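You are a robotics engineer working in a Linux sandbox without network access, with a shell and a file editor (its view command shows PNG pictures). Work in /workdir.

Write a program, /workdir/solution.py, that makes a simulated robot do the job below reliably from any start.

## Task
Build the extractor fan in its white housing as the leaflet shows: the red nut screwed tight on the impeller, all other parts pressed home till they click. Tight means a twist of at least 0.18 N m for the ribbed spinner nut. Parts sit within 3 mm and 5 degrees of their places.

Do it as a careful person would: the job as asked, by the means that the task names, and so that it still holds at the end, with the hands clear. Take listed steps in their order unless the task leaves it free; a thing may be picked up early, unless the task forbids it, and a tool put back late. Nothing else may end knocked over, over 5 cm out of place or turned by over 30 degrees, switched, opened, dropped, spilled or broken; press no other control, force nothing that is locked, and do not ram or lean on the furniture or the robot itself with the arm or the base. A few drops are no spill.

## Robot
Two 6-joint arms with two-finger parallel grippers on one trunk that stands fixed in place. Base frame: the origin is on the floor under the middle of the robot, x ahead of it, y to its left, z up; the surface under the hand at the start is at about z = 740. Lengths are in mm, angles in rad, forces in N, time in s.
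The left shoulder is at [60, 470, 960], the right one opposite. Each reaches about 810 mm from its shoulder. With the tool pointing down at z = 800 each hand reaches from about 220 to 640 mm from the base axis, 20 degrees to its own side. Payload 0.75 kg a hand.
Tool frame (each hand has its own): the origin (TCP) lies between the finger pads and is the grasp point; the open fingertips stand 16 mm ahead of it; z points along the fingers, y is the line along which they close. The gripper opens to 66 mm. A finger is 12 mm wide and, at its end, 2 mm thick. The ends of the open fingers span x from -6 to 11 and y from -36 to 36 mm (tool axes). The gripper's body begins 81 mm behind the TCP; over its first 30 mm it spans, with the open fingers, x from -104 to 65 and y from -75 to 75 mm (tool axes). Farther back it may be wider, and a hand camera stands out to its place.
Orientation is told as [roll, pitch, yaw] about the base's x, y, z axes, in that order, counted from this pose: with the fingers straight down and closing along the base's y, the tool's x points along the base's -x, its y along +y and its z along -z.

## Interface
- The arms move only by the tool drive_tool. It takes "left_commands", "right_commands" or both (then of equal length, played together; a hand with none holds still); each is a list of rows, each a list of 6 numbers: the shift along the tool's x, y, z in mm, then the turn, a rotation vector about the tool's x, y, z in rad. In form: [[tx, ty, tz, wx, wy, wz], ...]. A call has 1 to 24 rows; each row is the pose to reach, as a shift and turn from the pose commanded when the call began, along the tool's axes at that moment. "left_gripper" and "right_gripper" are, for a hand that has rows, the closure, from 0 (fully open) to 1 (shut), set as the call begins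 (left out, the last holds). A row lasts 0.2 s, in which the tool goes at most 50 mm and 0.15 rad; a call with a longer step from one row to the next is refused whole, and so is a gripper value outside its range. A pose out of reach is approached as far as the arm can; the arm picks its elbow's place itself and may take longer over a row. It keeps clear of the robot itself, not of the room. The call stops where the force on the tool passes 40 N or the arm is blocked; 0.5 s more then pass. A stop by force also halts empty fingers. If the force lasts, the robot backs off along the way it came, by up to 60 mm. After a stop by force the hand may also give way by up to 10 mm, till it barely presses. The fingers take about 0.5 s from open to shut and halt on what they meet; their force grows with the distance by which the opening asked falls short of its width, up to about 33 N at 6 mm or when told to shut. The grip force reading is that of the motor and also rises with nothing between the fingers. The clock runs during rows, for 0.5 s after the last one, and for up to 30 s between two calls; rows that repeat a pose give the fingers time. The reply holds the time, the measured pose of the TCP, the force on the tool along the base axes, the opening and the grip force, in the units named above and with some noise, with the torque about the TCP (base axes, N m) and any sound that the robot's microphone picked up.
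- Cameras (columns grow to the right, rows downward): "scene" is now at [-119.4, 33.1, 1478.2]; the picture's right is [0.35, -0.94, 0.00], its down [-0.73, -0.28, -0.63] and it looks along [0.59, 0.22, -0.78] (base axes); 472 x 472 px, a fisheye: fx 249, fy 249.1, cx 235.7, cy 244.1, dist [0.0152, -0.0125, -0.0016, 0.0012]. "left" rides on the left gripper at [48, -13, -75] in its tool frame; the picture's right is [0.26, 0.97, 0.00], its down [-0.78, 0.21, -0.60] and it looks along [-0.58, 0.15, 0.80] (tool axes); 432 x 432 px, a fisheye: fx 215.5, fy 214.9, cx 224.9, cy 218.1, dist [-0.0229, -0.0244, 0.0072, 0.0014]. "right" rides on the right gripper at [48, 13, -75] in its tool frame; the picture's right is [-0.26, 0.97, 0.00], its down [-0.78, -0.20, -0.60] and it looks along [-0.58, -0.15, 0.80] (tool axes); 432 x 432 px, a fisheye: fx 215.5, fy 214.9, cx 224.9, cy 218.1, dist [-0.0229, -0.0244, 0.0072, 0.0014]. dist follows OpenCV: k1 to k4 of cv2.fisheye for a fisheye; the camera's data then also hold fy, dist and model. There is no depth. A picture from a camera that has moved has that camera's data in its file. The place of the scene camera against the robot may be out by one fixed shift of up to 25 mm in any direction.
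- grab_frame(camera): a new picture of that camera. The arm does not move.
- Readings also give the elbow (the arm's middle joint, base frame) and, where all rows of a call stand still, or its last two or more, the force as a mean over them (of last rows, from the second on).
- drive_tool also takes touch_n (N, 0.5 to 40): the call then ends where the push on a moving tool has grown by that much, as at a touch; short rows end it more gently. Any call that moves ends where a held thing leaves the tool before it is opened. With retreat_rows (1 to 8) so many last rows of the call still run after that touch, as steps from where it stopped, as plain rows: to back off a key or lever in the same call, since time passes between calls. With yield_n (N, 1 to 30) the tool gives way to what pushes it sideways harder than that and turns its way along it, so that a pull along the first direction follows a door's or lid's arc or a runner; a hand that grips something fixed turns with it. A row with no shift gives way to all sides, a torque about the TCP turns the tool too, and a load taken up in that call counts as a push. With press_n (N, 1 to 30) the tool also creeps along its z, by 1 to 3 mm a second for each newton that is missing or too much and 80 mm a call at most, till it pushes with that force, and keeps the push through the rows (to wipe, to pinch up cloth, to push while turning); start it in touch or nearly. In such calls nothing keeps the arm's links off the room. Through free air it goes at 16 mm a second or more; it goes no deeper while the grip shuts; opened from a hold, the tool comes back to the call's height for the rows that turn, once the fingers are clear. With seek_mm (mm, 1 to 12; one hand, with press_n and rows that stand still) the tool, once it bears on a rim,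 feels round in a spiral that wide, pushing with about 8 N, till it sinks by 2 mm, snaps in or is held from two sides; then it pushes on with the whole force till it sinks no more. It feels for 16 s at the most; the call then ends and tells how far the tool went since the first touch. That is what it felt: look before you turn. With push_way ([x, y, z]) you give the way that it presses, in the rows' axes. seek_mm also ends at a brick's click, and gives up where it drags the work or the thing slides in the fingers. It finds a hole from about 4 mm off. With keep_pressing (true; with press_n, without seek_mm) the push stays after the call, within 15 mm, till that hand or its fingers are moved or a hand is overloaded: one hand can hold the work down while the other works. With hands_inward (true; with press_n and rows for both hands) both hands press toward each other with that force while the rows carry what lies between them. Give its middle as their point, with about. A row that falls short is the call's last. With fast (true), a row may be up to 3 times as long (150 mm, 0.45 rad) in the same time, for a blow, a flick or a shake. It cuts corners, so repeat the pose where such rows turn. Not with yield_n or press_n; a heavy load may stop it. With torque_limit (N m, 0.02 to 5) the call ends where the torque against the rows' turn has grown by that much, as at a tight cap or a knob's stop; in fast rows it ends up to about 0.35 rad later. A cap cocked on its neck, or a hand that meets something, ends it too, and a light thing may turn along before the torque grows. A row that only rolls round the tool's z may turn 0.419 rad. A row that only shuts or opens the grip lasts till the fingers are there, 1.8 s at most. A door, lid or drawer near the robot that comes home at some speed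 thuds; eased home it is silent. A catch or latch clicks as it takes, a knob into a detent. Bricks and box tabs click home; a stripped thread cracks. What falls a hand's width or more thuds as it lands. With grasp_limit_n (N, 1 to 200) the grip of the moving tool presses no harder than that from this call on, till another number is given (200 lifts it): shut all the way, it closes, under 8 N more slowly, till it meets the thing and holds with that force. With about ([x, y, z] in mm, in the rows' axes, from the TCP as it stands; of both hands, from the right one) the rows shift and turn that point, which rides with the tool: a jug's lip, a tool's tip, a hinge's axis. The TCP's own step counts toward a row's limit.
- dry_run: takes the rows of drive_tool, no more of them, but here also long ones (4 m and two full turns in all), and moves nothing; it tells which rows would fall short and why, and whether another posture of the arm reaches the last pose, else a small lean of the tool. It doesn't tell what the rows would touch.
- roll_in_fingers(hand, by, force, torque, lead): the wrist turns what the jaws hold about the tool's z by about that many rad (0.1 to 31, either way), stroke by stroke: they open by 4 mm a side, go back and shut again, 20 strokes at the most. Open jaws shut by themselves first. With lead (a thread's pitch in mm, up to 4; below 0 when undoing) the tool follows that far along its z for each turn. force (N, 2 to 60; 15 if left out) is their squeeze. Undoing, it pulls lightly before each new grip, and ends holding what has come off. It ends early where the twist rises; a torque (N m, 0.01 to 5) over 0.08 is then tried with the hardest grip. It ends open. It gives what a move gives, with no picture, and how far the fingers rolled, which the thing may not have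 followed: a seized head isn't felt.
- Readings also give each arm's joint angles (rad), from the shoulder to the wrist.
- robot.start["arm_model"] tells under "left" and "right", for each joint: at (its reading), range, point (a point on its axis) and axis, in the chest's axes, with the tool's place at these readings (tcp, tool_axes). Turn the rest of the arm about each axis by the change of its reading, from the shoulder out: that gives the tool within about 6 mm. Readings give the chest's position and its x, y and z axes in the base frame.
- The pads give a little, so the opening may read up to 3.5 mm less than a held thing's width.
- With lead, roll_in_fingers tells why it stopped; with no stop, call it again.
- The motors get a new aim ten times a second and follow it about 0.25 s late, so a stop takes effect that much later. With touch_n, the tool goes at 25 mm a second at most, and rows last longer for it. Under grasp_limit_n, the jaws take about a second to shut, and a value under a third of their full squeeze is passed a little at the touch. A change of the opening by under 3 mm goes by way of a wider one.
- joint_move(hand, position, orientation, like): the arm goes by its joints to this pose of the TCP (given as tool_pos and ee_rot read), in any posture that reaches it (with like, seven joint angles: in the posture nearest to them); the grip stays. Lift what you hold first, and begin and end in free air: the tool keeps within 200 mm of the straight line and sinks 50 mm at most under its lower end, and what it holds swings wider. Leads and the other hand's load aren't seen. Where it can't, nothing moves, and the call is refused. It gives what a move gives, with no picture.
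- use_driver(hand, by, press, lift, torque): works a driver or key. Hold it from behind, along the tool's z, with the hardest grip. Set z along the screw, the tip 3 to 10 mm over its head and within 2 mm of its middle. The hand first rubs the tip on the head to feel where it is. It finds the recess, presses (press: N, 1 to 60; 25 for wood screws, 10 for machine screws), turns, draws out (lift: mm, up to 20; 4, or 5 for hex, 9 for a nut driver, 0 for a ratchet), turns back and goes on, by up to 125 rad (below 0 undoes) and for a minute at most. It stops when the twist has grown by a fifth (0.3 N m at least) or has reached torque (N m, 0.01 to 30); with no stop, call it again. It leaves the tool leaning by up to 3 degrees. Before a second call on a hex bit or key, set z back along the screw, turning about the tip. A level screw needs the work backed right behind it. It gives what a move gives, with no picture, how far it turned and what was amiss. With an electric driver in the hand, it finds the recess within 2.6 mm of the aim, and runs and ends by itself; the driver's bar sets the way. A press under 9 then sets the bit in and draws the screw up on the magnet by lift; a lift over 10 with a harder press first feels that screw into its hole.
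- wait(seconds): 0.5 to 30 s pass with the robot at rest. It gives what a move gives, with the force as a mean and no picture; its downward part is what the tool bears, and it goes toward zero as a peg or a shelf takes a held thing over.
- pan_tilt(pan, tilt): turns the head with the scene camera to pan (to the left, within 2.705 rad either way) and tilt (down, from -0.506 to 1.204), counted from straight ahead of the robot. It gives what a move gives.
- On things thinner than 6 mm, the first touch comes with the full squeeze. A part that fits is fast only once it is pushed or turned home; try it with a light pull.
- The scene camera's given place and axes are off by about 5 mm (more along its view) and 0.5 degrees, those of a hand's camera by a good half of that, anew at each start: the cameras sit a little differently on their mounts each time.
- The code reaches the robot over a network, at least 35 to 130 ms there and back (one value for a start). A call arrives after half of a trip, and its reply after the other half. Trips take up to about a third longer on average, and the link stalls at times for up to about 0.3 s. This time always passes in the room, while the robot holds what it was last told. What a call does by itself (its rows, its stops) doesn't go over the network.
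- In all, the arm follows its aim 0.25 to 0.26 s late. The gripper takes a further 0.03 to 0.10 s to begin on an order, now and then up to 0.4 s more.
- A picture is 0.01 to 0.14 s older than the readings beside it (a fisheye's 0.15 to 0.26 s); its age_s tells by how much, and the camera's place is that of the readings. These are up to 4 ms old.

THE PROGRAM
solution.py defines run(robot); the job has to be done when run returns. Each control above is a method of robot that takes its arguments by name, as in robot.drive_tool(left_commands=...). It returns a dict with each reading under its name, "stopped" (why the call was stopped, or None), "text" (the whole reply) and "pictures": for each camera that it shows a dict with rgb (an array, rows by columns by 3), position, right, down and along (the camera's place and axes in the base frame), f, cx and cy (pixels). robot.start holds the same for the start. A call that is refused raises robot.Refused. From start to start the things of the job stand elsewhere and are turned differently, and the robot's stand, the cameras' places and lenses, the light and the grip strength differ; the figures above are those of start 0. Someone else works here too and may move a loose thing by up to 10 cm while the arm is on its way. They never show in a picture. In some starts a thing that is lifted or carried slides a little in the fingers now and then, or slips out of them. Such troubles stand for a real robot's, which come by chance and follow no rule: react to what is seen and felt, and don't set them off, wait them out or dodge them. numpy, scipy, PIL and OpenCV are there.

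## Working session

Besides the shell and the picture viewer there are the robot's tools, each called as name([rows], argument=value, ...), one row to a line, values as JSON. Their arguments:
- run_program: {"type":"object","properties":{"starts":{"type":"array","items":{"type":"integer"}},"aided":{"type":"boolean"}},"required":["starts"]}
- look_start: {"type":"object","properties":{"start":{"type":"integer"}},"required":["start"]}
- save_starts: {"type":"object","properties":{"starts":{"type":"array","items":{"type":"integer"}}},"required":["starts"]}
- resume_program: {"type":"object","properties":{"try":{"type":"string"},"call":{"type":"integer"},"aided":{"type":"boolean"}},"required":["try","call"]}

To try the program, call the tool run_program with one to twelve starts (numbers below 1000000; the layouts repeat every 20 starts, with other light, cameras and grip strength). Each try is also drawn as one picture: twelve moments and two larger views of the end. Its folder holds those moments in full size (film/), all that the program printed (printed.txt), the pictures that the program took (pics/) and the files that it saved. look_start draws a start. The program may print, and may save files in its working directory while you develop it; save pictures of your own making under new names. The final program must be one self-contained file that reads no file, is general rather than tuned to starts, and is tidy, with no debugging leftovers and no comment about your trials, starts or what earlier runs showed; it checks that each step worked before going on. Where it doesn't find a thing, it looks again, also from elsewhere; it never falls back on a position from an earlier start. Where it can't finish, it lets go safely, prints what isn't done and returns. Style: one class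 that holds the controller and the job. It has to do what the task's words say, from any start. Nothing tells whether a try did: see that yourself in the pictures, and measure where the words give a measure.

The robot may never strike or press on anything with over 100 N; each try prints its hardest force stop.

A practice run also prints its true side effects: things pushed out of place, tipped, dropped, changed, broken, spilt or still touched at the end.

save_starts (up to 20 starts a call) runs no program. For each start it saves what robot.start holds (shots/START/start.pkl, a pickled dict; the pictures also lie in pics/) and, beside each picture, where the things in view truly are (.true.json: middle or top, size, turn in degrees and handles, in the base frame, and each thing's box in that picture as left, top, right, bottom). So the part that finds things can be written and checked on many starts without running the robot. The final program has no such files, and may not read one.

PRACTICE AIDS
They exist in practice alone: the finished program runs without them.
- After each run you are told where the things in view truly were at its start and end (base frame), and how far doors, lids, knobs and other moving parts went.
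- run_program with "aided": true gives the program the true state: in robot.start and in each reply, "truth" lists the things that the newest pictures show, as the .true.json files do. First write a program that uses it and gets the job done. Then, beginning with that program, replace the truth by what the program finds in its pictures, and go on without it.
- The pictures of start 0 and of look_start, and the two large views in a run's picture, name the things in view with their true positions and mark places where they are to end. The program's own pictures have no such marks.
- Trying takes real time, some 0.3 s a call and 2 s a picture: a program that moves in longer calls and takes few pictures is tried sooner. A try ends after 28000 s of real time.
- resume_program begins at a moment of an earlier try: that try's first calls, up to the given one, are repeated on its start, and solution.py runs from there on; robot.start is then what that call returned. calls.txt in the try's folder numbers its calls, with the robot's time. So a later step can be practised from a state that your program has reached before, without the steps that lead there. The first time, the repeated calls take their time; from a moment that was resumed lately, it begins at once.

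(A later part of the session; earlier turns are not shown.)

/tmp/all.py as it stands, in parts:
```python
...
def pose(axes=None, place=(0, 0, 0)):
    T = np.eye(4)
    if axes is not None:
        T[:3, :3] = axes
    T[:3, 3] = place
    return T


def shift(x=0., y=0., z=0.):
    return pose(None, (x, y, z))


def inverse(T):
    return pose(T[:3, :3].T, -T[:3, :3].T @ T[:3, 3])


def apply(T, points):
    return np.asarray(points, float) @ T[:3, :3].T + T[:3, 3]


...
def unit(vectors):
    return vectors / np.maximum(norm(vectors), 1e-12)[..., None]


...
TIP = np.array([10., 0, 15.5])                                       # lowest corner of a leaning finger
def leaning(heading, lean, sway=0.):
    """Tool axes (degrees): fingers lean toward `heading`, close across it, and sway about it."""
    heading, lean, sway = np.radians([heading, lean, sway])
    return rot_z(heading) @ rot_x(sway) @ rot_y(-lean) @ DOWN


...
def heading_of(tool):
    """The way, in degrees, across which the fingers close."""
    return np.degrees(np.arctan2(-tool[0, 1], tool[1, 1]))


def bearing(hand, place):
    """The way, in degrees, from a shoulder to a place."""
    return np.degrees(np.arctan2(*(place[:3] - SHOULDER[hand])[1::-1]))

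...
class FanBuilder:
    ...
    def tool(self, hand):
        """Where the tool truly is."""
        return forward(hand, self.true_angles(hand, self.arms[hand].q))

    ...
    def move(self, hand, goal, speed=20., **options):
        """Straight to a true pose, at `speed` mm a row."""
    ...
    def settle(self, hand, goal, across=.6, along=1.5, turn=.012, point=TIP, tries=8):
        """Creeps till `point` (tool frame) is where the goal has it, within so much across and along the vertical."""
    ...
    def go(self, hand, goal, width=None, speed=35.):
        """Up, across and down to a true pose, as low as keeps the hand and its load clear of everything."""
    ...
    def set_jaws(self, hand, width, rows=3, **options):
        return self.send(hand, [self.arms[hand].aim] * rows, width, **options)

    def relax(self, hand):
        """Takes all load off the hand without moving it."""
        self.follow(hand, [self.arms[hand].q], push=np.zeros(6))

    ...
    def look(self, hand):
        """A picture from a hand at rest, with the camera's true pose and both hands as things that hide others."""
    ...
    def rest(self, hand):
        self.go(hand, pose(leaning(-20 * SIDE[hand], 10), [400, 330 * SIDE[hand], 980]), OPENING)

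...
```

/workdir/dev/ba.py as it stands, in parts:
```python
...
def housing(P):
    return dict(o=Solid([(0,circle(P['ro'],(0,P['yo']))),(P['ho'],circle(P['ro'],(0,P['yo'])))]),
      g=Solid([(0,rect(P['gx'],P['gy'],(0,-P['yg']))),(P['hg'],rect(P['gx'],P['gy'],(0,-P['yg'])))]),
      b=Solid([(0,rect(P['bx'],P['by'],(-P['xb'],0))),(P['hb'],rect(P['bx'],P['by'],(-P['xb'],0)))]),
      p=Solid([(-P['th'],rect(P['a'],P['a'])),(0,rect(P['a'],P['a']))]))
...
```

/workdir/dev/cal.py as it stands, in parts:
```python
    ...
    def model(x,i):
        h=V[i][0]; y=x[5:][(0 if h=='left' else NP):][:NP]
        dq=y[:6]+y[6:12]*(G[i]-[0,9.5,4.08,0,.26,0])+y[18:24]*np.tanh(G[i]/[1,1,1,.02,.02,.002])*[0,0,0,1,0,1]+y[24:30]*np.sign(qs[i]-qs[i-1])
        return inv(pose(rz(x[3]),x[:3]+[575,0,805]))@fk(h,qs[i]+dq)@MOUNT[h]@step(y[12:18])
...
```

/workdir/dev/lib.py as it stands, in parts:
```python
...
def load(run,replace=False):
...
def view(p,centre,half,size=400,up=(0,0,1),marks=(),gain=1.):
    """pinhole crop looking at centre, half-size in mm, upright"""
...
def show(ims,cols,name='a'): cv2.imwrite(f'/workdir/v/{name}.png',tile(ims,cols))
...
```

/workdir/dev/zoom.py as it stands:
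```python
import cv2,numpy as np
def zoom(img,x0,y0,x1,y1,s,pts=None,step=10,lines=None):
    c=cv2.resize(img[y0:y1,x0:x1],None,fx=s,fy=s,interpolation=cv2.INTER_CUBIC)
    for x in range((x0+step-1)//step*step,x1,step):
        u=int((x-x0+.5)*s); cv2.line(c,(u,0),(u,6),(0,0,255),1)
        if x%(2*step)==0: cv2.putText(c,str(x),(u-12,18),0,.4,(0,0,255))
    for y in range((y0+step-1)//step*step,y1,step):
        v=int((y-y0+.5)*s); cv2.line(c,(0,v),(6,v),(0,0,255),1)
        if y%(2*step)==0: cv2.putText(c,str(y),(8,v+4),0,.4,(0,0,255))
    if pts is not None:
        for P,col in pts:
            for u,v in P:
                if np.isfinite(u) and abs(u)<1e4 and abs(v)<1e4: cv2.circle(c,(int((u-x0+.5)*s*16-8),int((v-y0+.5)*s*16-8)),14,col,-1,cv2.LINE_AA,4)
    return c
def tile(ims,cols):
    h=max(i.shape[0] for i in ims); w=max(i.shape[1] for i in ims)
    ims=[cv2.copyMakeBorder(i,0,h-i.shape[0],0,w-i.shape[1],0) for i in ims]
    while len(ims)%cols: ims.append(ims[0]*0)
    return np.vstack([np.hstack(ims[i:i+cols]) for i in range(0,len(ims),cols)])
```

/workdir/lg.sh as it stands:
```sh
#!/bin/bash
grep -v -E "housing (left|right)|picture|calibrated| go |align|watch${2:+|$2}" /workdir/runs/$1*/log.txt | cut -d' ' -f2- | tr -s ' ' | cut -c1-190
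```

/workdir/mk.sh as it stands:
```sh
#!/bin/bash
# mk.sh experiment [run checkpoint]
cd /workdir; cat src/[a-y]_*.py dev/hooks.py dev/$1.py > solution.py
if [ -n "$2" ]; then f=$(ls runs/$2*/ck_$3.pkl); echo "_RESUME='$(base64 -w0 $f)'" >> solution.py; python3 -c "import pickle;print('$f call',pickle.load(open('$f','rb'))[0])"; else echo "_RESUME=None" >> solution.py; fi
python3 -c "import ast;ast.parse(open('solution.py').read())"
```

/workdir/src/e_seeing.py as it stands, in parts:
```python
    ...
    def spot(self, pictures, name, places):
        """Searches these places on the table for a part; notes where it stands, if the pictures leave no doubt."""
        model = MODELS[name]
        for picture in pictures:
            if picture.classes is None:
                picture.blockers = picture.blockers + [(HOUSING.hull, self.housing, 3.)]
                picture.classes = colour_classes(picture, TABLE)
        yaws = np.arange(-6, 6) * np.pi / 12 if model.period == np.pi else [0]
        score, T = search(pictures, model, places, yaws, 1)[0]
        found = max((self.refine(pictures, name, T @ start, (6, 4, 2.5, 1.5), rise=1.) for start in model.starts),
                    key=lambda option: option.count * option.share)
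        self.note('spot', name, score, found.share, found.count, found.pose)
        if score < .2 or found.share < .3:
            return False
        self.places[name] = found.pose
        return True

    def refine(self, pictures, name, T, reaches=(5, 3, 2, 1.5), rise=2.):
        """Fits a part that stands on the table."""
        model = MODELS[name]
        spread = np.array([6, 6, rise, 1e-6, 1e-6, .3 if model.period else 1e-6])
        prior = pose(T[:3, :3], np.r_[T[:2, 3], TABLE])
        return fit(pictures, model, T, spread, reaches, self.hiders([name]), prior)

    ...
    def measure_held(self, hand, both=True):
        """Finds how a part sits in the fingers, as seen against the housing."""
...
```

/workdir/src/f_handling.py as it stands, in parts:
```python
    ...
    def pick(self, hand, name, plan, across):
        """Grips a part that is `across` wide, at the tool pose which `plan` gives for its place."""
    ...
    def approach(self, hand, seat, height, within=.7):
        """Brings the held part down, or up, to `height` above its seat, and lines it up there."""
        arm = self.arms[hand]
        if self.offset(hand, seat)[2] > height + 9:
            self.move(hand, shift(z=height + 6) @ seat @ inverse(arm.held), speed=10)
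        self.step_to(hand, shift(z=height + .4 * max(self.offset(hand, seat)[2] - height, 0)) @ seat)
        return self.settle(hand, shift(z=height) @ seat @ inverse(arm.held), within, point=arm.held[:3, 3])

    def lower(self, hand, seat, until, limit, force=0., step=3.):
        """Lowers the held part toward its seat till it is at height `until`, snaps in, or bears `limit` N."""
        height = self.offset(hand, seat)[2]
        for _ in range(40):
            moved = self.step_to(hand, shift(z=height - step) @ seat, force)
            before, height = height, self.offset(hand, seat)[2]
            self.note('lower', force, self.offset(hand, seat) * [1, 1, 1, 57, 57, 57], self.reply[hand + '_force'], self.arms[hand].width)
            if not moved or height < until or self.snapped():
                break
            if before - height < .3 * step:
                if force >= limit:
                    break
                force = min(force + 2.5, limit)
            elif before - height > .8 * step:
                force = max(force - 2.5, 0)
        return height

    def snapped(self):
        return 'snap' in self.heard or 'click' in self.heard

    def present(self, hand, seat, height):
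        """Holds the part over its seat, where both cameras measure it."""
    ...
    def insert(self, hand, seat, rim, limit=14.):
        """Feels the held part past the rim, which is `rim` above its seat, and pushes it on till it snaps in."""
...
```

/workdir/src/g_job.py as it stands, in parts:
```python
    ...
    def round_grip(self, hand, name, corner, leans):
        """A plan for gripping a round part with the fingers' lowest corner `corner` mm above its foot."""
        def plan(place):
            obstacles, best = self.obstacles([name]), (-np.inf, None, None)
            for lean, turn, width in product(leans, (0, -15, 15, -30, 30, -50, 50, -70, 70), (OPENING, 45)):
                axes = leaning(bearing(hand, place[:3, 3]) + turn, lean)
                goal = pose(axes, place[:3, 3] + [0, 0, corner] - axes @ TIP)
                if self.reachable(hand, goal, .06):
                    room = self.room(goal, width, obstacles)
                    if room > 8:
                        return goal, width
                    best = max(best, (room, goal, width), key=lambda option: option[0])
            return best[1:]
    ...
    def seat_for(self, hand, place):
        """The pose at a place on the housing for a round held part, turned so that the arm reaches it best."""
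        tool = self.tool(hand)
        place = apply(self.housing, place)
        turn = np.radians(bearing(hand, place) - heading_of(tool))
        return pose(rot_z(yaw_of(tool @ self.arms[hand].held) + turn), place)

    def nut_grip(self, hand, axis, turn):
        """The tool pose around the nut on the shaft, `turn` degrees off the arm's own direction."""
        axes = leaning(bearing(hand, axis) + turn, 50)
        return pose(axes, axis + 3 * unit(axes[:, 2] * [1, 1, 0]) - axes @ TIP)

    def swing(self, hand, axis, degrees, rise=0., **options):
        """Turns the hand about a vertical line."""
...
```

resume_program(try="013_start0", call=294, aided=true)

```text
start 0: the program ran to its end; ended at 697 s after 195 calls; force stops 0; side effects: wf nut is still touched; picture: runs/014_start0/film.png
truly, at the start (base frame, mm): fan impeller middle [629.0, 205.0, 753.0], turned -88.0 degrees; fan motor middle [433.0, 157.0, 776.0], turned -91.0 degrees; ribbed spinner nut middle [580.0, -434.0, 748.0], turned -77.0 degrees; capacitor middle [575.0, -363.0, 752.0], turned -86.0 degrees; timer module middle [680.0, -317.0, 752.0], turned -70.0 degrees; switch module middle [716.0, -268.0, 752.0], turned -90.0 degrees; fan cover middle [512.0, -214.0, 761.0], turned -115.0 degrees; grille slat middle [502.0, 326.0, 760.0], turned -85.0 degrees; grille slat middle [530.0, 329.0, 760.0], turned -85.0 degrees; grille slat middle [558.0, 331.0, 760.0], turned -85.0 degrees; grille slat middle [586.0, 333.0, 760.0], turned -85.0 degrees; grille slat middle [614.0, 336.0, 760.0], turned -85.0 degrees
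truly, at the end (base frame, mm): fan impeller middle [582.0, -1.0, 802.0], turned 124.0 degrees; fan motor middle [581.0, 0.0, 787.0], turned 129.0 degrees; ribbed spinner nut middle [581.0, -1.0, 828.0], turned -96.0 degrees; timer module middle [680.0, -317.0, 752.0], turned -70.0 degrees; switch module middle [716.0, -268.0, 752.0], turned -90.0 degrees; fan cover middle [512.0, -214.0, 761.0], turned -115.0 degrees; grille slat middle [502.0, 326.0, 760.0], turned -85.0 degrees; grille slat middle [530.0, 329.0, 760.0], turned -85.0 degrees; grille slat middle [558.0, 331.0, 760.0], turned -85.0 degrees; grille slat middle [586.0, 333.0, 760.0], turned -85.0 degrees; grille slat middle [614.0, 336.0, 760.0], turned -85.0 degrees; leaflet middle [835.0, 65.0, 873.0], turned -82.0 degrees; slat stand middle [558.0, 331.0, 748.0], turned -85.0 degrees
```

```bash
cd /workdir && ./lg.sh 014 settled | sed 's/truth.*ribbed spinner/truth/'
```

```text
c296 stroke 0 24.00 24.00 [ 0.66 5.74 -9.31 3.87 4.66 -6.72] [-0.03 -0.22 7.43] [0.22, 0.07, 0.14]
 truth fan cover 512 -214 761 y-115 t0; fan impeller 579 0 801 y-68 t0; fan motor 580 0 786 y-65 t0; grille slat 502 326 760 y-85 t0; grille slat 530 329 760 y-85 t0; grille slat 558 331 760
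c305 stroke 1 22.80 22.80 [ -1.87 4.82 -9.69 11.21 -3. -14.98] [ 1.74 0.65 -0. ] [0.2, 0.14, 0.13]
c312 stroke 2 24.00 24.00 [ 0.47 3.4 -6.19 0.23 1.17 0.51] [2.55 0.4 0.33] [0.23, 0.02, 0.16]
 truth nut 579 0 829 y-160 t1
c324 stroke 3 24.40 24.00 [-0.13 1.19 0.8 -5.37 -6.15 5.05] [ 1.55 0.06 -0.14] [0.14, 0.02, 0.11]
c333 stroke 4 22.80 22.80 [ -1.28 6.3 -12.33 10.05 1.34 -12.27] [1.79 0.08 0.25] [0.24, 0.03, 0.16]
 truth nut 579 0 829 y79 t1
 c343 !! heard: snap
c343 stroke 5 24.00 23.60 [-0.86 3.44 -8.82 -4.03 2.16 -0.94] [1.84 0.82 1.5 ] [0.32, 0.09, 0.16]
 c350 !! heard: pop
c351 stroke 6 24.40 24.40 [ 0.59 3.66 -4.97 -6.24 2.94 9.64] [3.66 1.1 3.56] [0.14, -0.07, 0.08]
 truth nut 580 1 830 y-34 t0
c362 stroke 7 23.20 22.80 [ 1.39 4.71 -4.27 -5.55 3.4 10.8 ] [ 3.37 1.07 -0.12] [0.13, -0.06, 0.14]
c368 stroke 8 24.00 23.60 [-0.29 -0.3 3.4 -3.32 -1.54 0.9 ] [3.15 1.15 0.54] [-0.03, 0.16, -0.06]
 truth nut 581 1 829 y-155 t0
c371 checkpoint s8
c377 stroke 9 24.40 24.40 [ 1.82 7.29 -10.24 -6.15 5.48 3.98] [ 2.87 -0.37 0.5 ] [0.19, -0.11, 0.14]
 c382 !! heard: snap
c382 stroke 10 23.20 22.80 [ 2.67 3.76 -9.7 -3.2 12.05 4.88] [ 1.91 0.9 -1.07] [0.19, -0.04, 0.19]
 truth nut 580 0 828 y82 t0
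 c391 !! heard: pop
c392 stroke 11 24.00 24.00 [ 2.07 4.13 -4.91 -8.55 2.92 9.25] [ 4.17 1.61 -0.2 ] [0.17, -0.02, 0.15]
c398 stroke 12 24.40 24.40 [ 0.15 3.87 -4.16 2.29 2.8 2.1 ] [2.36 0.97 1.22] [0.11, -0.01, 0.12]
 truth nut 581 0 829 y-38 t1
c405 stroke 13 22.80 22.80 [ 2.71 5.21 -11.16 -2.43 13.36 6.22] [ 2.74 1.76 -0.64] [0.11, 0.04, 0.11]
c410 stroke 14 24.00 24.00 [ -0.56 -0.09 3.88 -10.67 -5.7 12.2 ] [1.82 1.61 0.7 ] [0.26, -0.07, 0.1]
 truth nut 580 1 828 y-157 t1
c413 checkpoint s14
c419 stroke 15 24.40 24.40 [ 0.71 5.04 -7.18 3.96 6.37 -3.21] [3.74 0.56 1.54] [0.16, -0.01, 0.12]
c424 stroke 16 22.80 22.80 [ 0.66 3.36 -5.58 2.65 6.36 3.3 ] [4.31 0.68 0.22] [-0.03, 0.13, 0.06]
 truth nut 581 -1 829 y85 t1
c432 stroke 17 23.60 23.60 [ 2.04 -0.62 4.28 -13.37 1.7 13.95] [ 2.68 1.34 -0.05] [0.17, -0.03, 0.11]
c438 stroke 18 24.40 24.40 [ 0.51 1.56 0.71 -6.46 -3.02 7.12] [ 4.13 -0.79 1.32] [0.12, -0.05, 0.12]
 truth nut 581 -1 829 y-34 t2
c446 stroke 19 23.60 22.80 [ 0.34 0.96 -0.45 -2.48 -2.42 5.73] [2.31 0.46 0.01] [0.11, 0.01, 0.13]
c451 stroke 20 24.00 24.00 [ 1.08 5.38 -8.97 -1.37 7.63 1.9 ] [ 2.37 -0.16 0.41] [0.09, 0.06, 0.09]
 truth nut 581 0 828 y-156 t1
c454 checkpoint s20
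c459 stroke 21 24.40 24.40 [-1.66 0.81 -0.25 5.35 -3.18 -1.41] [ 2.78 -0.72 0.16] [0.09, -0.03, 0.08]
c467 stroke 22 23.20 22.80 [ 1.6 -2.77 2.18 -8.24 3.29 7.5 ] [ 3.79 -0.77 1.7 ] [0.11, 0.01, 0.1]
 truth nut 581 -1 829 y84 t2
c475 stroke 23 24.00 23.60 [ 0.27 -1.73 4.52 -4.47 -3.14 6.58] [ 2.79 1.09 -0.49] [0.12, 0.05, 0.13]
c480 stroke 24 24.40 24.40 [-0.65 0.82 -1.78 -2.87 -0.8 5.98] [2.89 1.29 0.19] [0.19, 0.03, 0.14]
 truth nut 580 1 827 y-36 t0
c489 stroke 25 23.20 23.20 [ 1.74 3.19 -5.39 -7.53 4.78 7.46] [2.77 0.09 2.02] [0.15, 0.02, 0.14]
```

```bash
cd /workdir && cat > dev/tr.py <<'E'
from lib import *
P,d=load(sys.argv[1]); keys=sys.argv[2:]
for i,(k,kw,r) in enumerate(d['replies']):
    if 'heard' in r['text']: print(i,[l for l in r['text'].split('\n') if 'heard' in l])
    if k=='grab_frame' and r.get('truth'):
        T=r['truth']['things'] if isinstance(r['truth'],dict) else r['truth']
        print(i,'; '.join('%s %d %d %d y%d t%d %s'%(t['name'][-6:],*t['centre'],t['yaw'],t['tilt'],t['foot_top_z']) for t in T if any(x in t['name'] for x in keys)))
E
python3 dev/tr.py 014 motor impeller nut; python3 dev/tr.py 013 motor impeller nut | tail -8;  python3 - <<'E'
import sys; sys.path.insert(0,'/workdir/dev')
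from lib import *
P,d=load('013'); b=d['b']; c=b.housing[:3,3]+[0,0,10]
ims=[view(P[i],c,30,375) for i in (21,22,23,24,28,29,30,31)]
show(ims,4)
E
```

```text
3 peller 579 0 801 y-68 t0 [788.0, 814.0];  motor 580 0 786 y-65 t0 [750.0, 822.0]; er nut 580 0 829 y-41 t0 [821.0, 837.0]
19 peller 579 0 801 y-72 t1 [788.0, 815.0];  motor 580 0 786 y-69 t1 [750.0, 822.0]; er nut 579 0 829 y-160 t1 [821.0, 837.0]
40 peller 579 0 801 y-76 t1 [788.0, 815.0];  motor 580 0 786 y-72 t1 [750.0, 822.0]; er nut 579 0 829 y79 t1 [821.0, 837.0]
48 ['heard: snap']
55 ['heard: pop']
58 peller 581 1 802 y-161 t0 [789.0, 816.0];  motor 580 1 787 y-157 t0 [751.0, 823.0]; er nut 580 1 830 y-34 t0 [821.0, 838.0]
75 peller 581 -1 802 y120 t0 [789.0, 816.0];  motor 581 1 787 y123 t0 [751.0, 823.0]; er nut 581 1 829 y-155 t0 [821.0, 838.0]
87 ['heard: snap']
89 peller 580 -1 801 y69 t0 [788.0, 814.0];  motor 580 0 786 y72 t0 [750.0, 822.0]; er nut 580 0 828 y82 t0 [820.0, 836.0]
96 ['heard: pop']
105 peller 579 0 802 y26 t1 [788.0, 816.0];  motor 580 1 787 y31 t1 [751.0, 823.0]; er nut 581 0 829 y-38 t1 [821.0, 837.0]
117 peller 578 1 801 y-12 t1 [787.0, 815.0];  motor 580 1 786 y-7 t1 [750.0, 823.0]; er nut 580 1 828 y-157 t1 [819.0, 836.0]
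131 peller 581 1 802 y-101 t1 [788.0, 817.0];  motor 580 0 787 y-96 t1 [751.0, 824.0]; er nut 581 -1 829 y85 t1 [820.0, 837.0]
145 peller 582 -2 802 y143 t2 [787.0, 817.0];  motor 580 0 787 y148 t2 [750.0, 824.0]; er nut 581 -1 829 y-34 t2 [820.0, 837.0]
158 peller 580 0 802 y38 t1 [788.0, 816.0];  motor 580 0 787 y43 t1 [751.0, 824.0]; er nut 581 0 828 y-156 t1 [820.0, 837.0]
174 peller 581 1 802 y-79 t2 [787.0, 817.0];  motor 581 0 787 y-74 t2 [750.0, 824.0]; er nut 581 -1 829 y84 t2 [820.0, 837.0]
187 peller 581 1 801 y-175 t0 [788.0, 814.0];  motor 580 1 786 y-170 t0 [750.0, 822.0]; er nut 580 1 827 y-36 t0 [819.0, 835.0]
116 peller 579 1 801 y-66 t0 [788.0, 814.0];  motor 580 0 786 y-63 t0 [750.0, 822.0]; er nut 580 -434 748 y-77 t0 [740.0, 756.0]
119 peller 579 1 801 y-66 t0 [788.0, 814.0];  motor 580 0 786 y-63 t0 [750.0, 822.0]; er nut 580 -434 748 y-77 t0 [740.0, 756.0]
122 peller 579 1 801 y-66 t0 [788.0, 814.0];  motor 580 0 786 y-63 t0 [750.0, 822.0]; er nut 580 -434 748 y-77 t0 [740.0, 756.0]
131 peller 579 1 801 y-66 t0 [788.0, 814.0];  motor 580 0 786 y-63 t0 [750.0, 822.0]; er nut 579 1 845 y-8 t0 [837.0, 853.0]
133 peller 579 1 801 y-66 t0 [788.0, 814.0];  motor 580 0 786 y-63 t0 [750.0, 822.0]; er nut 579 2 845 y-8 t0 [837.0, 853.0]
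140 ['heard: pop']
143 peller 579 1 801 y-66 t0 [788.0, 814.0];  motor 580 0 786 y-63 t0 [750.0, 822.0]; er nut 580 0 829 y-10 t0 [821.0, 838.0]
145 peller 579 1 801 y-66 t0 [788.0, 814.0];  motor 580 0 786 y-63 t0 [750.0, 822.0]; er nut 580 0 829 y-10 t0 [821.0, 837.0]
```

View /workdir/v/a.png

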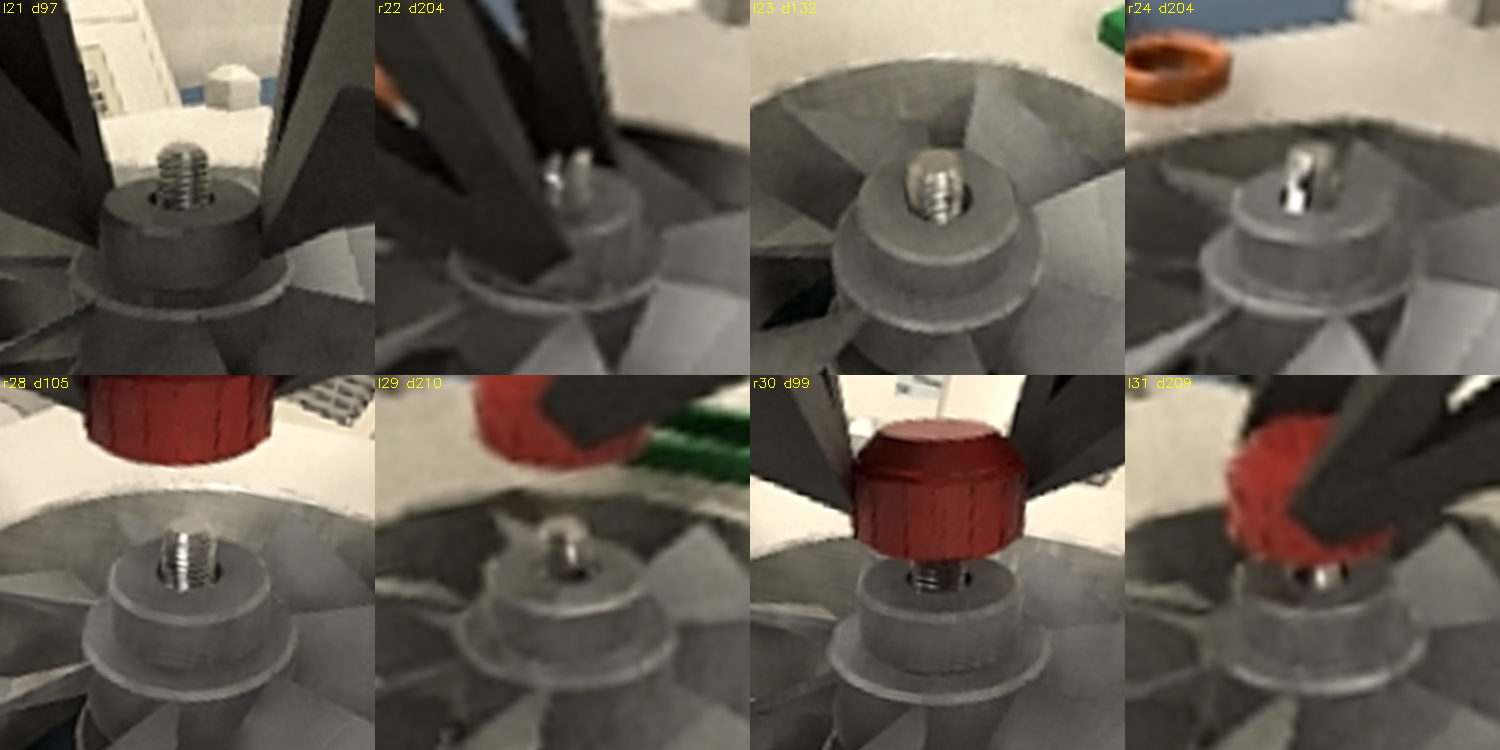

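```bash
cd /workdir && cat >> src/f_handling.py <<'E'
    def press(self, hand, point, axes, width=0., limit=25.):
        """Presses straight down on a point with the fingertips, `width` apart, till something snaps in."""
        arm = self.arms[hand]
        goal, seat = pose(axes, point - axes @ TIP), pose(None, point)
        self.go(hand, shift(z=22) @ goal, width)
        arm.held = inverse(goal) @ seat
        self.heard = ''
        self.approach(hand, seat, 5, within=1.)
        self.lower(hand, seat, -6, limit)
        self.relax(hand)
        self.move(hand, shift(z=25) @ self.tool(hand))
        return self.snapped()

E
python3 - <<'E'
s=open('/workdir/src/f_handling.py').read()
s=s.replace("shift(z=height - step) @ seat, force)","shift(z=height - (step if force < 6 else 1)) @ seat, force)")
s=s.replace("force = min(force + 2.5, limit)","force = min(force + max(2.5, force / 4), limit)")
open('/workdir/src/f_handling.py','w').write(s)
E
cat > dev/e7.py <<'E'
def experiment(b):
    h='left'; arm=b.arms[h]
    p=apply(b.housing,(0,0,9))
    b.press(h,p,leaning(bearing(h,p),42),13,30)
    b.look(h); b.look('right')
    b.rest(h)
    b.note('checkpoint','impeller')
E
./mk.sh e7 013 impeller
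```

```text
runs/013_start0/ck_impeller.pkl call 260
```

resume_program(try="013_start0", call=260, aided=true)

```text
start 0: the program ran to its end; ended at 363 s after 23 calls; force stops 1, the hardest at 40 N; side effects: none; picture: runs/015_start0/film.png
truly, at the start (base frame, mm): fan impeller middle [629.0, 205.0, 753.0], turned -88.0 degrees; fan motor middle [433.0, 157.0, 776.0], turned -91.0 degrees; ribbed spinner nut middle [580.0, -434.0, 748.0], turned -77.0 degrees; capacitor middle [575.0, -363.0, 752.0], turned -86.0 degrees; timer module middle [680.0, -317.0, 752.0], turned -70.0 degrees; switch module middle [716.0, -268.0, 752.0], turned -90.0 degrees; fan cover middle [512.0, -214.0, 761.0], turned -115.0 degrees; grille slat middle [502.0, 326.0, 760.0], turned -85.0 degrees; grille slat middle [530.0, 329.0, 760.0], turned -85.0 degrees; grille slat middle [558.0, 331.0, 760.0], turned -85.0 degrees; grille slat middle [586.0, 333.0, 760.0], turned -85.0 degrees; grille slat middle [614.0, 336.0, 760.0], turned -85.0 degrees
truly, at the end (base frame, mm): fan impeller middle [579.0, 1.0, 801.0], turned -66.0 degrees; fan motor middle [580.0, 0.0, 786.0], turned -63.0 degrees; ribbed spinner nut middle [580.0, -434.0, 748.0], turned -77.0 degrees; timer module middle [680.0, -317.0, 752.0], turned -70.0 degrees; switch module middle [716.0, -268.0, 752.0], turned -90.0 degrees; fan cover middle [512.0, -214.0, 761.0], turned -115.0 degrees; grille slat middle [502.0, 326.0, 760.0], turned -85.0 degrees; grille slat middle [530.0, 329.0, 760.0], turned -85.0 degrees; grille slat middle [558.0, 331.0, 760.0], turned -85.0 degrees; grille slat middle [586.0, 333.0, 760.0], turned -85.0 degrees; grille slat middle [614.0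, 336.0, 760.0], turned -85.0 degrees; slat stand middle [558.0, 331.0, 748.0], turned -85.0 degrees; leaflet middle [835.0, 65.0, 873.0], turned -82.0 degrees
```

```bash
cd /workdir && ./lg.sh 015 truth; python3 dev/tr.py 015 motor impeller
```

```text
c264 settled left 1 [ 0.43 -0.73 1.3 -0.14 -0.08 0.13]
c265 lower 0.00 [ 0.02 0.33 0.6 0.18 0.19 -0.18] [-11.9, 11.2, 3.5] 12.80
c266 lower 0 [ 0.77 -0.66 -0.12 -0.26 -0.18 -0.09] [6.9, -5.9, 6.9] 13.20
c267 lower 2.50 [ 0.44 -0.52 -0.21 -0.33 -0.13 -0.17] [6.7, -6.0, 8.8] 13.20
c268 lower 5.00 [ 0.05 0.28 -0.1 0.01 0.18 -0.11] [-4.6, 4.8, 6.8] 13.20
c269 lower 7.50 [-1.22 0.94 -0.18 -0.02 0.34 -0.12] [16.2, -14.9, 13.9] 12.80
c270 lower 10.00 [-1.55 1.13 -0.16 0.08 0.55 -0.18] [-4.4, 4.9, 11.3] 12.80
c271 lower 12.50 [-1.8 1.48 -0.27 0.46 0.62 -0.17] [-2.8, 2.8, 13.9] 12.80
c272 lower 15.62 [-1.79 1.58 -0.44 0.35 0.77 -0.23] [17.3, -15.0, 20.2] 12.80
c273 lower 19.53 [-2.5 2.28 -0.74 0.64 0.99 -0.16] [24.5, -21.5, 22.2] 12.80
 c274 !! stopped in row 2 (left hand): the force on the tool passed its limit at 40 N (the readings are from after the stop); the commanded pose is now the measured one
c274 stopped stopped in row 2 (left hand): the force on the tool passed its limit at 40 N (the readings are from after the stop); the commanded pose is now the measured one
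c275 lower 24.41 [-2.84 2.89 0.94 0.81 0.86 -0.13] [4.6, -4.4, -1.1] 12.80
c283 checkpoint impeller
18 peller 579 1 801 y-66 t0 [788.0, 814.0];  motor 580 0 786 y-63 t0 [750.0, 822.0]
20 peller 579 1 801 y-66 t0 [788.0, 814.0];  motor 580 0 786 y-63 t0 [750.0, 822.0]
```

```bash
cd /workdir && python3 - <<'E'
s=open('/workdir/src/g_job.py').read()
s=s.replace("place[:3, 3] + [0, 0, corner] - axes @ TIP)","place[:3, 3] + [0, 0, corner] + 3 * unit(axes[:, 2] * [1, 1, 0]) - axes @ TIP)")
open('/workdir/src/g_job.py','w').write(s)
s=open('/workdir/src/e_seeing.py').read()
s=s.replace('''        found = max((self.refine(pictures, name, T @ start, (6, 4, 2.5, 1.5), rise=1.) for start in model.starts),
                    key=lambda option: option.count * option.share)''','''        guesses = [T @ start for start in model.starts] + [self.places[name]] * (name in self.places)
        found = max((self.refine(pictures, name, guess, (8, 6, 4, 2.5, 1.5), rise=1.) for guess in guesses),
                    key=lambda option: option.count * option.share)''')
open('/workdir/src/e_seeing.py','w').write(s)
E
cat > dev/e7.py <<'E'
def experiment(b):
    h='right'; arm=b.arms[h]
    if not b.pick(h,'nut',b.round_grip(h,'nut',2.5,(50,)),26.6): return
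    seat=b.seat_for(h,(0,0,9))
    b.present(h,seat,22)
    b.note('checkpoint','nutover')
    b.set_jaws(h,0,3,grasp_limit_n=7)
    b.measure_held(h)
    b.approach(h,seat,12,.5)
    b.lower(h,seat,-3,2.5,step=2)
    b.note('checkpoint','nuton')
    axis=(b.tool(h)@arm.held)[:3,3]; axis[2]=b.housing[2,3]+9+3
    first=True
    for k in range(10):
        if not first:
            b.relax(h); b.set_jaws(h,34,2)
            b.swing(h,axis,32-(heading_of(b.tool(h))-bearing(h,axis)),rise=b.nut_grip(h,axis,32)[2,3]-b.tool(h)[2,3])
            b.settle(h,b.nut_grip(h,axis,32),.8,1.2,.03)
            b.set_jaws(h,0,3,grasp_limit_n=7)
        now=heading_of(b.tool(h))-bearing(h,axis); w=arm.width; t0=apply(b.tool(h),TIP)
        lag=b.swing(h,axis,-32-now,push=np.array([0,0,-2.*(k<3),0,0,0]))
        b.note('stroke',k,w,arm.width,lag*1e3,apply(b.tool(h),TIP)-axis,b.reply['right_finger_force'])
        first=False
        if k%3==0: b.look(h)
    b.note('checkpoint','s')
E
./mk.sh e7 015 impeller
```

```text
runs/015_start0/ck_impeller.pkl call 283
```

resume_program(try="015_start0", call=283, aided=true)

```text
start 0: the program ran to its end; ended at 552 s after 129 calls; force stops 1, the hardest at 40 N; side effects: wf nut is still touched; picture: runs/016_start0/film.png
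truly, at the start (base frame, mm): fan impeller middle [629.0, 205.0, 753.0], turned -88.0 degrees; fan motor middle [433.0, 157.0, 776.0], turned -91.0 degrees; ribbed spinner nut middle [580.0, -434.0, 748.0], turned -77.0 degrees; capacitor middle [575.0, -363.0, 752.0], turned -86.0 degrees; timer module middle [680.0, -317.0, 752.0], turned -70.0 degrees; switch module middle [716.0, -268.0, 752.0], turned -90.0 degrees; fan cover middle [512.0, -214.0, 761.0], turned -115.0 degrees; grille slat middle [502.0, 326.0, 760.0], turned -85.0 degrees; grille slat middle [530.0, 329.0, 760.0], turned -85.0 degrees; grille slat middle [558.0, 331.0, 760.0], turned -85.0 degrees; grille slat middle [586.0, 333.0, 760.0], turned -85.0 degrees; grille slat middle [614.0, 336.0, 760.0], turned -85.0 degrees
truly, at the end (base frame, mm): fan impeller middle [581.0, 1.0, 801.0], turned -173.0 degrees; fan motor middle [580.0, 0.0, 786.0], turned -169.0 degrees; ribbed spinner nut middle [580.0, 0.0, 828.0], turned 119.0 degrees; timer module middle [680.0, -317.0, 752.0], turned -70.0 degrees; switch module middle [716.0, -268.0, 752.0], turned -90.0 degrees; fan cover middle [512.0, -214.0, 761.0], turned -115.0 degrees; grille slat middle [502.0, 326.0, 760.0], turned -85.0 degrees; grille slat middle [530.0, 329.0, 760.0], turned -85.0 degrees; grille slat middle [558.0, 331.0, 760.0], turned -85.0 degrees; grille slat middle [586.0, 333.0, 760.0], turned -85.0 degrees; grille slat middle [614.0, 336.0, 760.0], turned -85.0 degrees; leaflet middle [835.0, 65.0, 873.0], turned -82.0 degrees; slat stand middle [558.0, 331.0, 748.0], turned -85.0 degrees
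```

```bash
cd /workdir && ./lg.sh 016 "truth|settled"; python3 dev/tr.py 016 motor nut | tail -8
```

```text
c286 spot nut 1.00 0.83 38 T[ 574.4 -436.1 739.9 -0. 0. -0. ]
c289 near nut 0.77 80 T[ 574.4 -436.3 740.2 -0. 0. -0. ]
c292 near nut 0.69 115 T[ 574.3 -436.4 740.3 -0. 0. -0. ]
c297 gripped nut 22.80
c309 held nut 0.62 30 [ 0.08 -0.34 1.48 0.06 0.01 0. ] T[ 0.3 0.3 33.8 -0. 0.3 8.6]
c310 checkpoint nutover
c315 held nut 0.63 32 [ 0.21 -0.59 -0.07 -0.87 0.21 -0. ] T[ 0.2 -1. 32.6 -1.1 0.4 8.6]
c318 lower 0.00 [-0.72 -0.48 9.23 -0.03 -0.07 -0.08] [4.3, 3.3, 4.2] 23.20
c319 lower 0 [-0.63 -0.45 7.95 -0.26 0.52 0.03] [-15.3, -12.0, 4.2] 23.20
 c320 !! heard: pop
c320 lower 0 [ 0.87 0.16 8.11 0.19 -0.21 -0.03] [2.6, 2.3, 5.3] 23.20
c321 lower 2.50 [-1.56 -1.37 4.85 -0.84 0.52 -0.1 ] [4.5, 2.2, 7.2] 23.20
c322 lower 0.00 [-0.52 -0.64 4.83 -0.45 0.02 0.02] [-2.0, -2.4, 5.7] 23.20
c323 lower 2.50 [ 0.89 0.29 4.81 -0.22 -0.18 0.2 ] [-11.4, -9.9, 7.1] 23.20
c324 checkpoint nuton
c325 stroke 0 23.20 23.20 [ -1.69 -6.29 17.31 -12.23 -18.4 20.57] [2.24 1.21 2.76] 8.50
c339 stroke 1 24.80 24.80 [ -0.68 6.52 -10.33 -6.52 -2.79 9.46] [ 2.34 -0.6 -0.08] 8.20
 c348 !! heard: snap
c348 stroke 2 24.00 23.60 [-0.47 3.99 -8.55 -3.47 -5.72 7.44] [ 0.71 0.57 -2.45] 6.60
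c360 stroke 3 24.80 23.20 [ 0.5 0.65 -0.54 2.43 -6.35 3.84] [3.16 0.86 1.29] 7.60
c368 stroke 4 24.80 23.20 [ 1.78 -5.73 12.07 -2.15 -11.02 6.77] [ 4.61 0.98 -0.35] 5.80
c377 stroke 5 24.80 23.20 [ 3.15 0.64 -1.64 0.56 2.1 3.2 ] [5.57 1.07 0.99] 6.10
c383 stroke 6 25.20 24.00 [ 1.4 0.79 -3.39 7.85 0.69 -3.09] [ 3.08 0.62 -0.82] 4.00
c391 stroke 7 24.80 24.80 [ 1.19 -3. 9.29 -14.01 -14.01 20.7 ] [ 3.24 1.03 -0.48] 8.70
c399 stroke 8 23.20 23.20 [ 0.09 0.12 1.82 -4.84 -8.39 8.77] [ 3.28 1.07 -0.52] 7.70
c409 stroke 9 24.80 23.20 [ 4.66 -0.55 2.87 -7.97 0.53 12.01] [5.85 0.95 0.96] 5.40
c412 checkpoint s
29  motor 580 0 786 y-63 t0 [750.0, 822.0]; er nut 580 0 845 y-70 t0 [837.0, 853.0]
31  motor 580 0 786 y-63 t0 [750.0, 822.0]; er nut 580 0 845 y-70 t0 [837.0, 853.0]
36 ['heard: pop']
43  motor 581 1 787 y-76 t2 [750.0, 823.0]; er nut 582 1 830 y-102 t2 [821.0, 838.0]
64 ['heard: snap']
78  motor 580 0 786 y-169 t0 [750.0, 822.0]; er nut 580 0 829 y77 t0 [821.0, 837.0]
101  motor 580 0 786 y-169 t0 [750.0, 822.0]; er nut 580 0 829 y-66 t0 [821.0, 837.0]
127  motor 580 0 786 y-169 t0 [750.0, 822.0]; er nut 580 0 828 y119 t0 [820.0, 836.0]
```

```bash
cd /workdir && cat > dev/e7.py <<'E'
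def experiment(b):
    h='right'; arm=b.arms[h]
    seat=b.seat_for(h,(0,0,9))
    b.set_jaws(h,0,3,grasp_limit_n=7)
    b.measure_held(h)
    b.approach(h,seat,12,.5)
    b.settle(h,shift(z=9.2)@seat@inverse(arm.held),.5,.6,point=arm.held[:3,3])
    b.look(h)
    axis=(b.tool(h)@arm.held)[:3,3]; axis[2]=b.housing[2,3]+9+3
    b.set_jaws(h,34,2)
    b.look(h); b.look('left')
    b.note('checkpoint','nuton')
    for k in range(7):
        b.relax(h); b.set_jaws(h,34,2)
        b.swing(h,axis,32-(heading_of(b.tool(h))-bearing(h,axis)),rise=b.nut_grip(h,axis,32)[2,3]-b.tool(h)[2,3])
        b.settle(h,b.nut_grip(h,axis,32),.8,1.2,.03)
        b.set_jaws(h,0,3,grasp_limit_n=7)
        now=heading_of(b.tool(h))-bearing(h,axis); w=arm.width; t0=apply(b.tool(h),TIP)
        lag=b.swing(h,axis,-32-now,push=np.array([0,0,-2.*(k<3),0,0,0]))
        b.note('stroke',k,w,arm.width,lag*1e3,apply(b.tool(h),TIP)-axis,b.reply['right_finger_force'])
        if k%2==0: b.look(h)
    b.note('checkpoint','s')
E
./mk.sh e7 016 nutover
```

```text
runs/016_start0/ck_nutover.pkl call 310
```

resume_program(try="016_start0", call=310, aided=true)

```text
start 0: the program ran to its end; ended at 522 s after 90 calls; force stops 0; side effects: wf nut is still touched; picture: runs/017_start0/film.png
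truly, at the start (base frame, mm): fan impeller middle [629.0, 205.0, 753.0], turned -88.0 degrees; fan motor middle [433.0, 157.0, 776.0], turned -91.0 degrees; ribbed spinner nut middle [580.0, -434.0, 748.0], turned -77.0 degrees; capacitor middle [575.0, -363.0, 752.0], turned -86.0 degrees; timer module middle [680.0, -317.0, 752.0], turned -70.0 degrees; switch module middle [716.0, -268.0, 752.0], turned -90.0 degrees; fan cover middle [512.0, -214.0, 761.0], turned -115.0 degrees; grille slat middle [502.0, 326.0, 760.0], turned -85.0 degrees; grille slat middle [530.0, 329.0, 760.0], turned -85.0 degrees; grille slat middle [558.0, 331.0, 760.0], turned -85.0 degrees; grille slat middle [586.0, 333.0, 760.0], turned -85.0 degrees; grille slat middle [614.0, 336.0, 760.0], turned -85.0 degrees
truly, at the end (base frame, mm): fan impeller middle [579.0, 0.0, 801.0], turned 3.0 degrees; fan motor middle [580.0, 0.0, 786.0], turned 7.0 degrees; ribbed spinner nut middle [580.0, 0.0, 829.0], turned -148.0 degrees; timer module middle [680.0, -317.0, 752.0], turned -70.0 degrees; switch module middle [716.0, -268.0, 752.0], turned -90.0 degrees; fan cover middle [512.0, -214.0, 761.0], turned -115.0 degrees; grille slat middle [502.0, 326.0, 760.0], turned -85.0 degrees; grille slat middle [530.0, 329.0, 760.0], turned -85.0 degrees; grille slat middle [558.0, 331.0, 760.0], turned -85.0 degrees; grille slat middle [586.0, 333.0, 760.0], turned -85.0 degrees; grille slat middle [614.0, 336.0, 760.0], turned -85.0 degrees; leaflet middle [835.0, 65.0, 873.0], turned -82.0 degrees; slat stand middle [558.0, 331.0, 748.0], turned -85.0 degrees
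```

```bash
cd /workdir && ./lg.sh 017 "truth"; python3 dev/tr.py 017 motor nut | tail -10
```

```text
c315 held nut 0.58 28 [ 0.19 0.31 -0.25 0.23 0.29 -0. ] T[-0. -0.1 32.6 -0. 0.6 8.6]
c319 settled right 2 [-0.39 0.24 -0.48 0.28 -0.06 0.02]
 c322 !! heard: pop
c324 settled right 5 [ 0.12 -0.16 -0.27 0.11 -0.06 -0.21]
c332 checkpoint nuton
c339 settled right 4 [-0.08 0.6 0.23 0.89 -0.93 0.4 ]
c341 stroke 0 24.80 24.80 [ 0.14 -1.91 3.68 -11.49 -5.33 16.78] [ 1.84 0.12 -0.92] 6.90
c350 settled right 4 [-0.7 0.4 -0.01 0.66 -0.85 0.39]
c352 stroke 1 23.60 23.20 [-1.71 3.35 -0.69 -8.4 -7.92 9.11] [1. 0.59 0.12] 6.00
c360 settled right 5 [-0.01 0.33 0.2 1.12 -0.81 0.22]
c362 stroke 2 24.80 24.80 [ -1.34 1.83 0.22 -10.03 -7.11 11.43] [0.88 0.45 0.02] 8.30
c369 settled right 2 [ 0.49 -0.52 -0.58 0.91 -0.85 -0.43]
c371 stroke 3 24.00 24.00 [ 0.83 3.18 -4.5 0.37 2.02 4.15] [3.05 0.38 1.49] 5.40
c379 settled right 5 [-0.62 0.62 -1. 0.71 -0.33 0.72]
c381 stroke 4 24.80 24.40 [ 0.79 2.15 -3.01 -13.75 5.98 19.3 ] [1.33 0.97 0.59] 7.60
c389 settled right 3 [ 0.6 0.05 0.8 0.55 -0.55 0.41]
c391 stroke 5 24.80 24.80 [ 1.54 6.3 -8.83 -0.59 10.15 4.87] [4.58 0.8 4.3 ] 8.10
c395 settled right 1 [-0.79 0.46 -0.04 0.74 -0.15 0.02]
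c397 stroke 6 23.20 23.20 [-1.95 0.76 -2.93 -1.4 1.89 4.37] [ 1.48 0.9 -2.14] 8.00
c400 checkpoint s
2  motor 580 0 786 y-63 t0 [750.0, 822.0]; er nut 580 0 845 y-70 t0 [837.0, 853.0]
4  motor 580 0 786 y-63 t0 [750.0, 822.0]; er nut 580 0 845 y-70 t0 [837.0, 853.0]
11 ['heard: pop']
15  motor 580 0 787 y-63 t0 [751.0, 823.0]; er nut 580 0 831 y-71 t0 [823.0, 839.0]
18  motor 580 0 787 y-63 t0 [751.0, 823.0]; er nut 580 0 831 y-71 t0 [823.0, 839.0]
20  motor 580 0 787 y-63 t0 [751.0, 823.0]; er nut 580 0 831 y-71 t0 [823.0, 839.0]
32  motor 580 0 786 y-108 t0 [750.0, 822.0]; er nut 580 -1 830 y-135 t0 [821.0, 838.0]
53  motor 580 0 787 y160 t1 [751.0, 823.0]; er nut 579 0 830 y104 t1 [822.0, 838.0]
72  motor 580 0 786 y55 t1 [750.0, 823.0]; er nut 580 1 829 y-22 t1 [821.0, 838.0]
88  motor 580 0 786 y7 t1 [750.0, 823.0]; er nut 580 0 829 y-148 t1 [821.0, 837.0]
```

```bash
cd /workdir && python3 - <<'E'
import sys; sys.path.insert(0,'/workdir/dev')
from lib import *
P,d=load('017')
for i,(k,kw,r) in enumerate(d['replies'][5:15]): print(i+5,k,r.get('right_tool_pos'),r.get('right_force'),r.get('right_grip_width'),r.get('right_finger_force'),'pop' in r['text'])
E
cat > dev/e7.py <<'E'
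def experiment(b):
    h='right'; arm=b.arms[h]
    seat=b.seat_for(h,(0,0,9))
    b.set_jaws(h,0,3,grasp_limit_n=1.5)
    b.measure_held(h)
    b.approach(h,seat,13,.5)
    b.lower(h,seat,6.5,0,step=1.5)
    b.lower(h,seat,6.5,0,step=1.5)
    b.look(h)
    axis=(b.tool(h)@arm.held)[:3,3]; axis[2]=b.housing[2,3]+9+3
    b.set_jaws(h,34,2)
    b.look(h); b.look('left')
    b.note('checkpoint','nuton')
    for k in range(5):
        b.relax(h); b.set_jaws(h,34,2)
        b.swing(h,axis,32-(heading_of(b.tool(h))-bearing(h,axis)),rise=b.nut_grip(h,axis,32)[2,3]-b.tool(h)[2,3])
        b.settle(h,b.nut_grip(h,axis,32),.8,1.2,.03)
        b.set_jaws(h,0,3,grasp_limit_n=7)
        now=heading_of(b.tool(h))-bearing(h,axis); w=arm.width; t0=apply(b.tool(h),TIP)
        lag=b.swing(h,axis,-32-now,push=np.array([0,0,-2.*(k<3),0,0,0]))
        b.note('stroke',k,w,arm.width,lag*1e3,apply(b.tool(h),TIP)-axis,b.reply['right_finger_force'])
        if k%2==0: b.look(h)
    b.note('checkpoint','s')
E
./mk.sh e7 016 nutover
```

```text
5 drive_tool [574.9, 1.6, 852.9] [3.0, 1.7, 3.1] 23.2 8.9 False
6 drive_tool [573.8, 1.3, 850.8] [10.2, 9.4, -3.8] 23.2 8.5 False
7 drive_tool [574.9, 2.5, 854.3] [-8.2, -7.9, -0.6] 23.2 8.7 False
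8 drive_tool [574.5, 1.6, 852.4] [7.2, 8.2, 0.1] 23.2 8.0 False
9 drive_tool [573.7, 2.2, 848.1] [-2.1, -2.1, 4.6] 23.2 8.4 False
10 drive_tool [573.9, 1.9, 848.4] [13.9, 13.8, -6.2] 23.2 7.9 False
11 drive_tool [573.2, 1.4, 848.3] [0.2, 1.1, -4.3] 23.2 8.1 True
12 drive_tool [575.0, 3.2, 849.1] [-13.0, -12.6, 1.9] 23.2 8.2 False
13 drive_tool [574.1, 1.8, 849.4] [13.3, 13.1, -5.2] 23.2 7.6 False
14 wait [574.0, 1.6, 849.4] [12.2, 11.1, -4.8] 23.2 7.9 False
runs/016_start0/ck_nutover.pkl call 310
```

resume_program(try="016_start0", call=310, aided=true)

```text
start 0: the program ran to its end; ended at 488 s after 67 calls; force stops 0; side effects: wf nut is still touched; picture: runs/018_start0/film.png
truly, at the start (base frame, mm): fan impeller middle [629.0, 205.0, 753.0], turned -88.0 degrees; fan motor middle [433.0, 157.0, 776.0], turned -91.0 degrees; ribbed spinner nut middle [580.0, -434.0, 748.0], turned -77.0 degrees; capacitor middle [575.0, -363.0, 752.0], turned -86.0 degrees; timer module middle [680.0, -317.0, 752.0], turned -70.0 degrees; switch module middle [716.0, -268.0, 752.0], turned -90.0 degrees; fan cover middle [512.0, -214.0, 761.0], turned -115.0 degrees; grille slat middle [502.0, 326.0, 760.0], turned -85.0 degrees; grille slat middle [530.0, 329.0, 760.0], turned -85.0 degrees; grille slat middle [558.0, 331.0, 760.0], turned -85.0 degrees; grille slat middle [586.0, 333.0, 760.0], turned -85.0 degrees; grille slat middle [614.0, 336.0, 760.0], turned -85.0 degrees
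truly, at the end (base frame, mm): fan impeller middle [579.0, 1.0, 801.0], turned -66.0 degrees; fan motor middle [580.0, 0.0, 786.0], turned -63.0 degrees; ribbed spinner nut middle [580.0, 0.0, 829.0], turned -12.0 degrees; timer module middle [680.0, -317.0, 752.0], turned -70.0 degrees; switch module middle [716.0, -268.0, 752.0], turned -90.0 degrees; fan cover middle [512.0, -214.0, 761.0], turned -115.0 degrees; grille slat middle [502.0, 326.0, 760.0], turned -85.0 degrees; grille slat middle [530.0, 329.0, 760.0], turned -85.0 degrees; grille slat middle [558.0, 331.0, 760.0], turned -85.0 degrees; grille slat middle [586.0, 333.0, 760.0], turned -85.0 degrees; grille slat middle [614.0, 336.0, 760.0], turned -85.0 degrees; leaflet middle [835.0, 65.0, 873.0], turned -82.0 degrees; slat stand middle [558.0, 331.0, 748.0], turned -85.0 degrees
```

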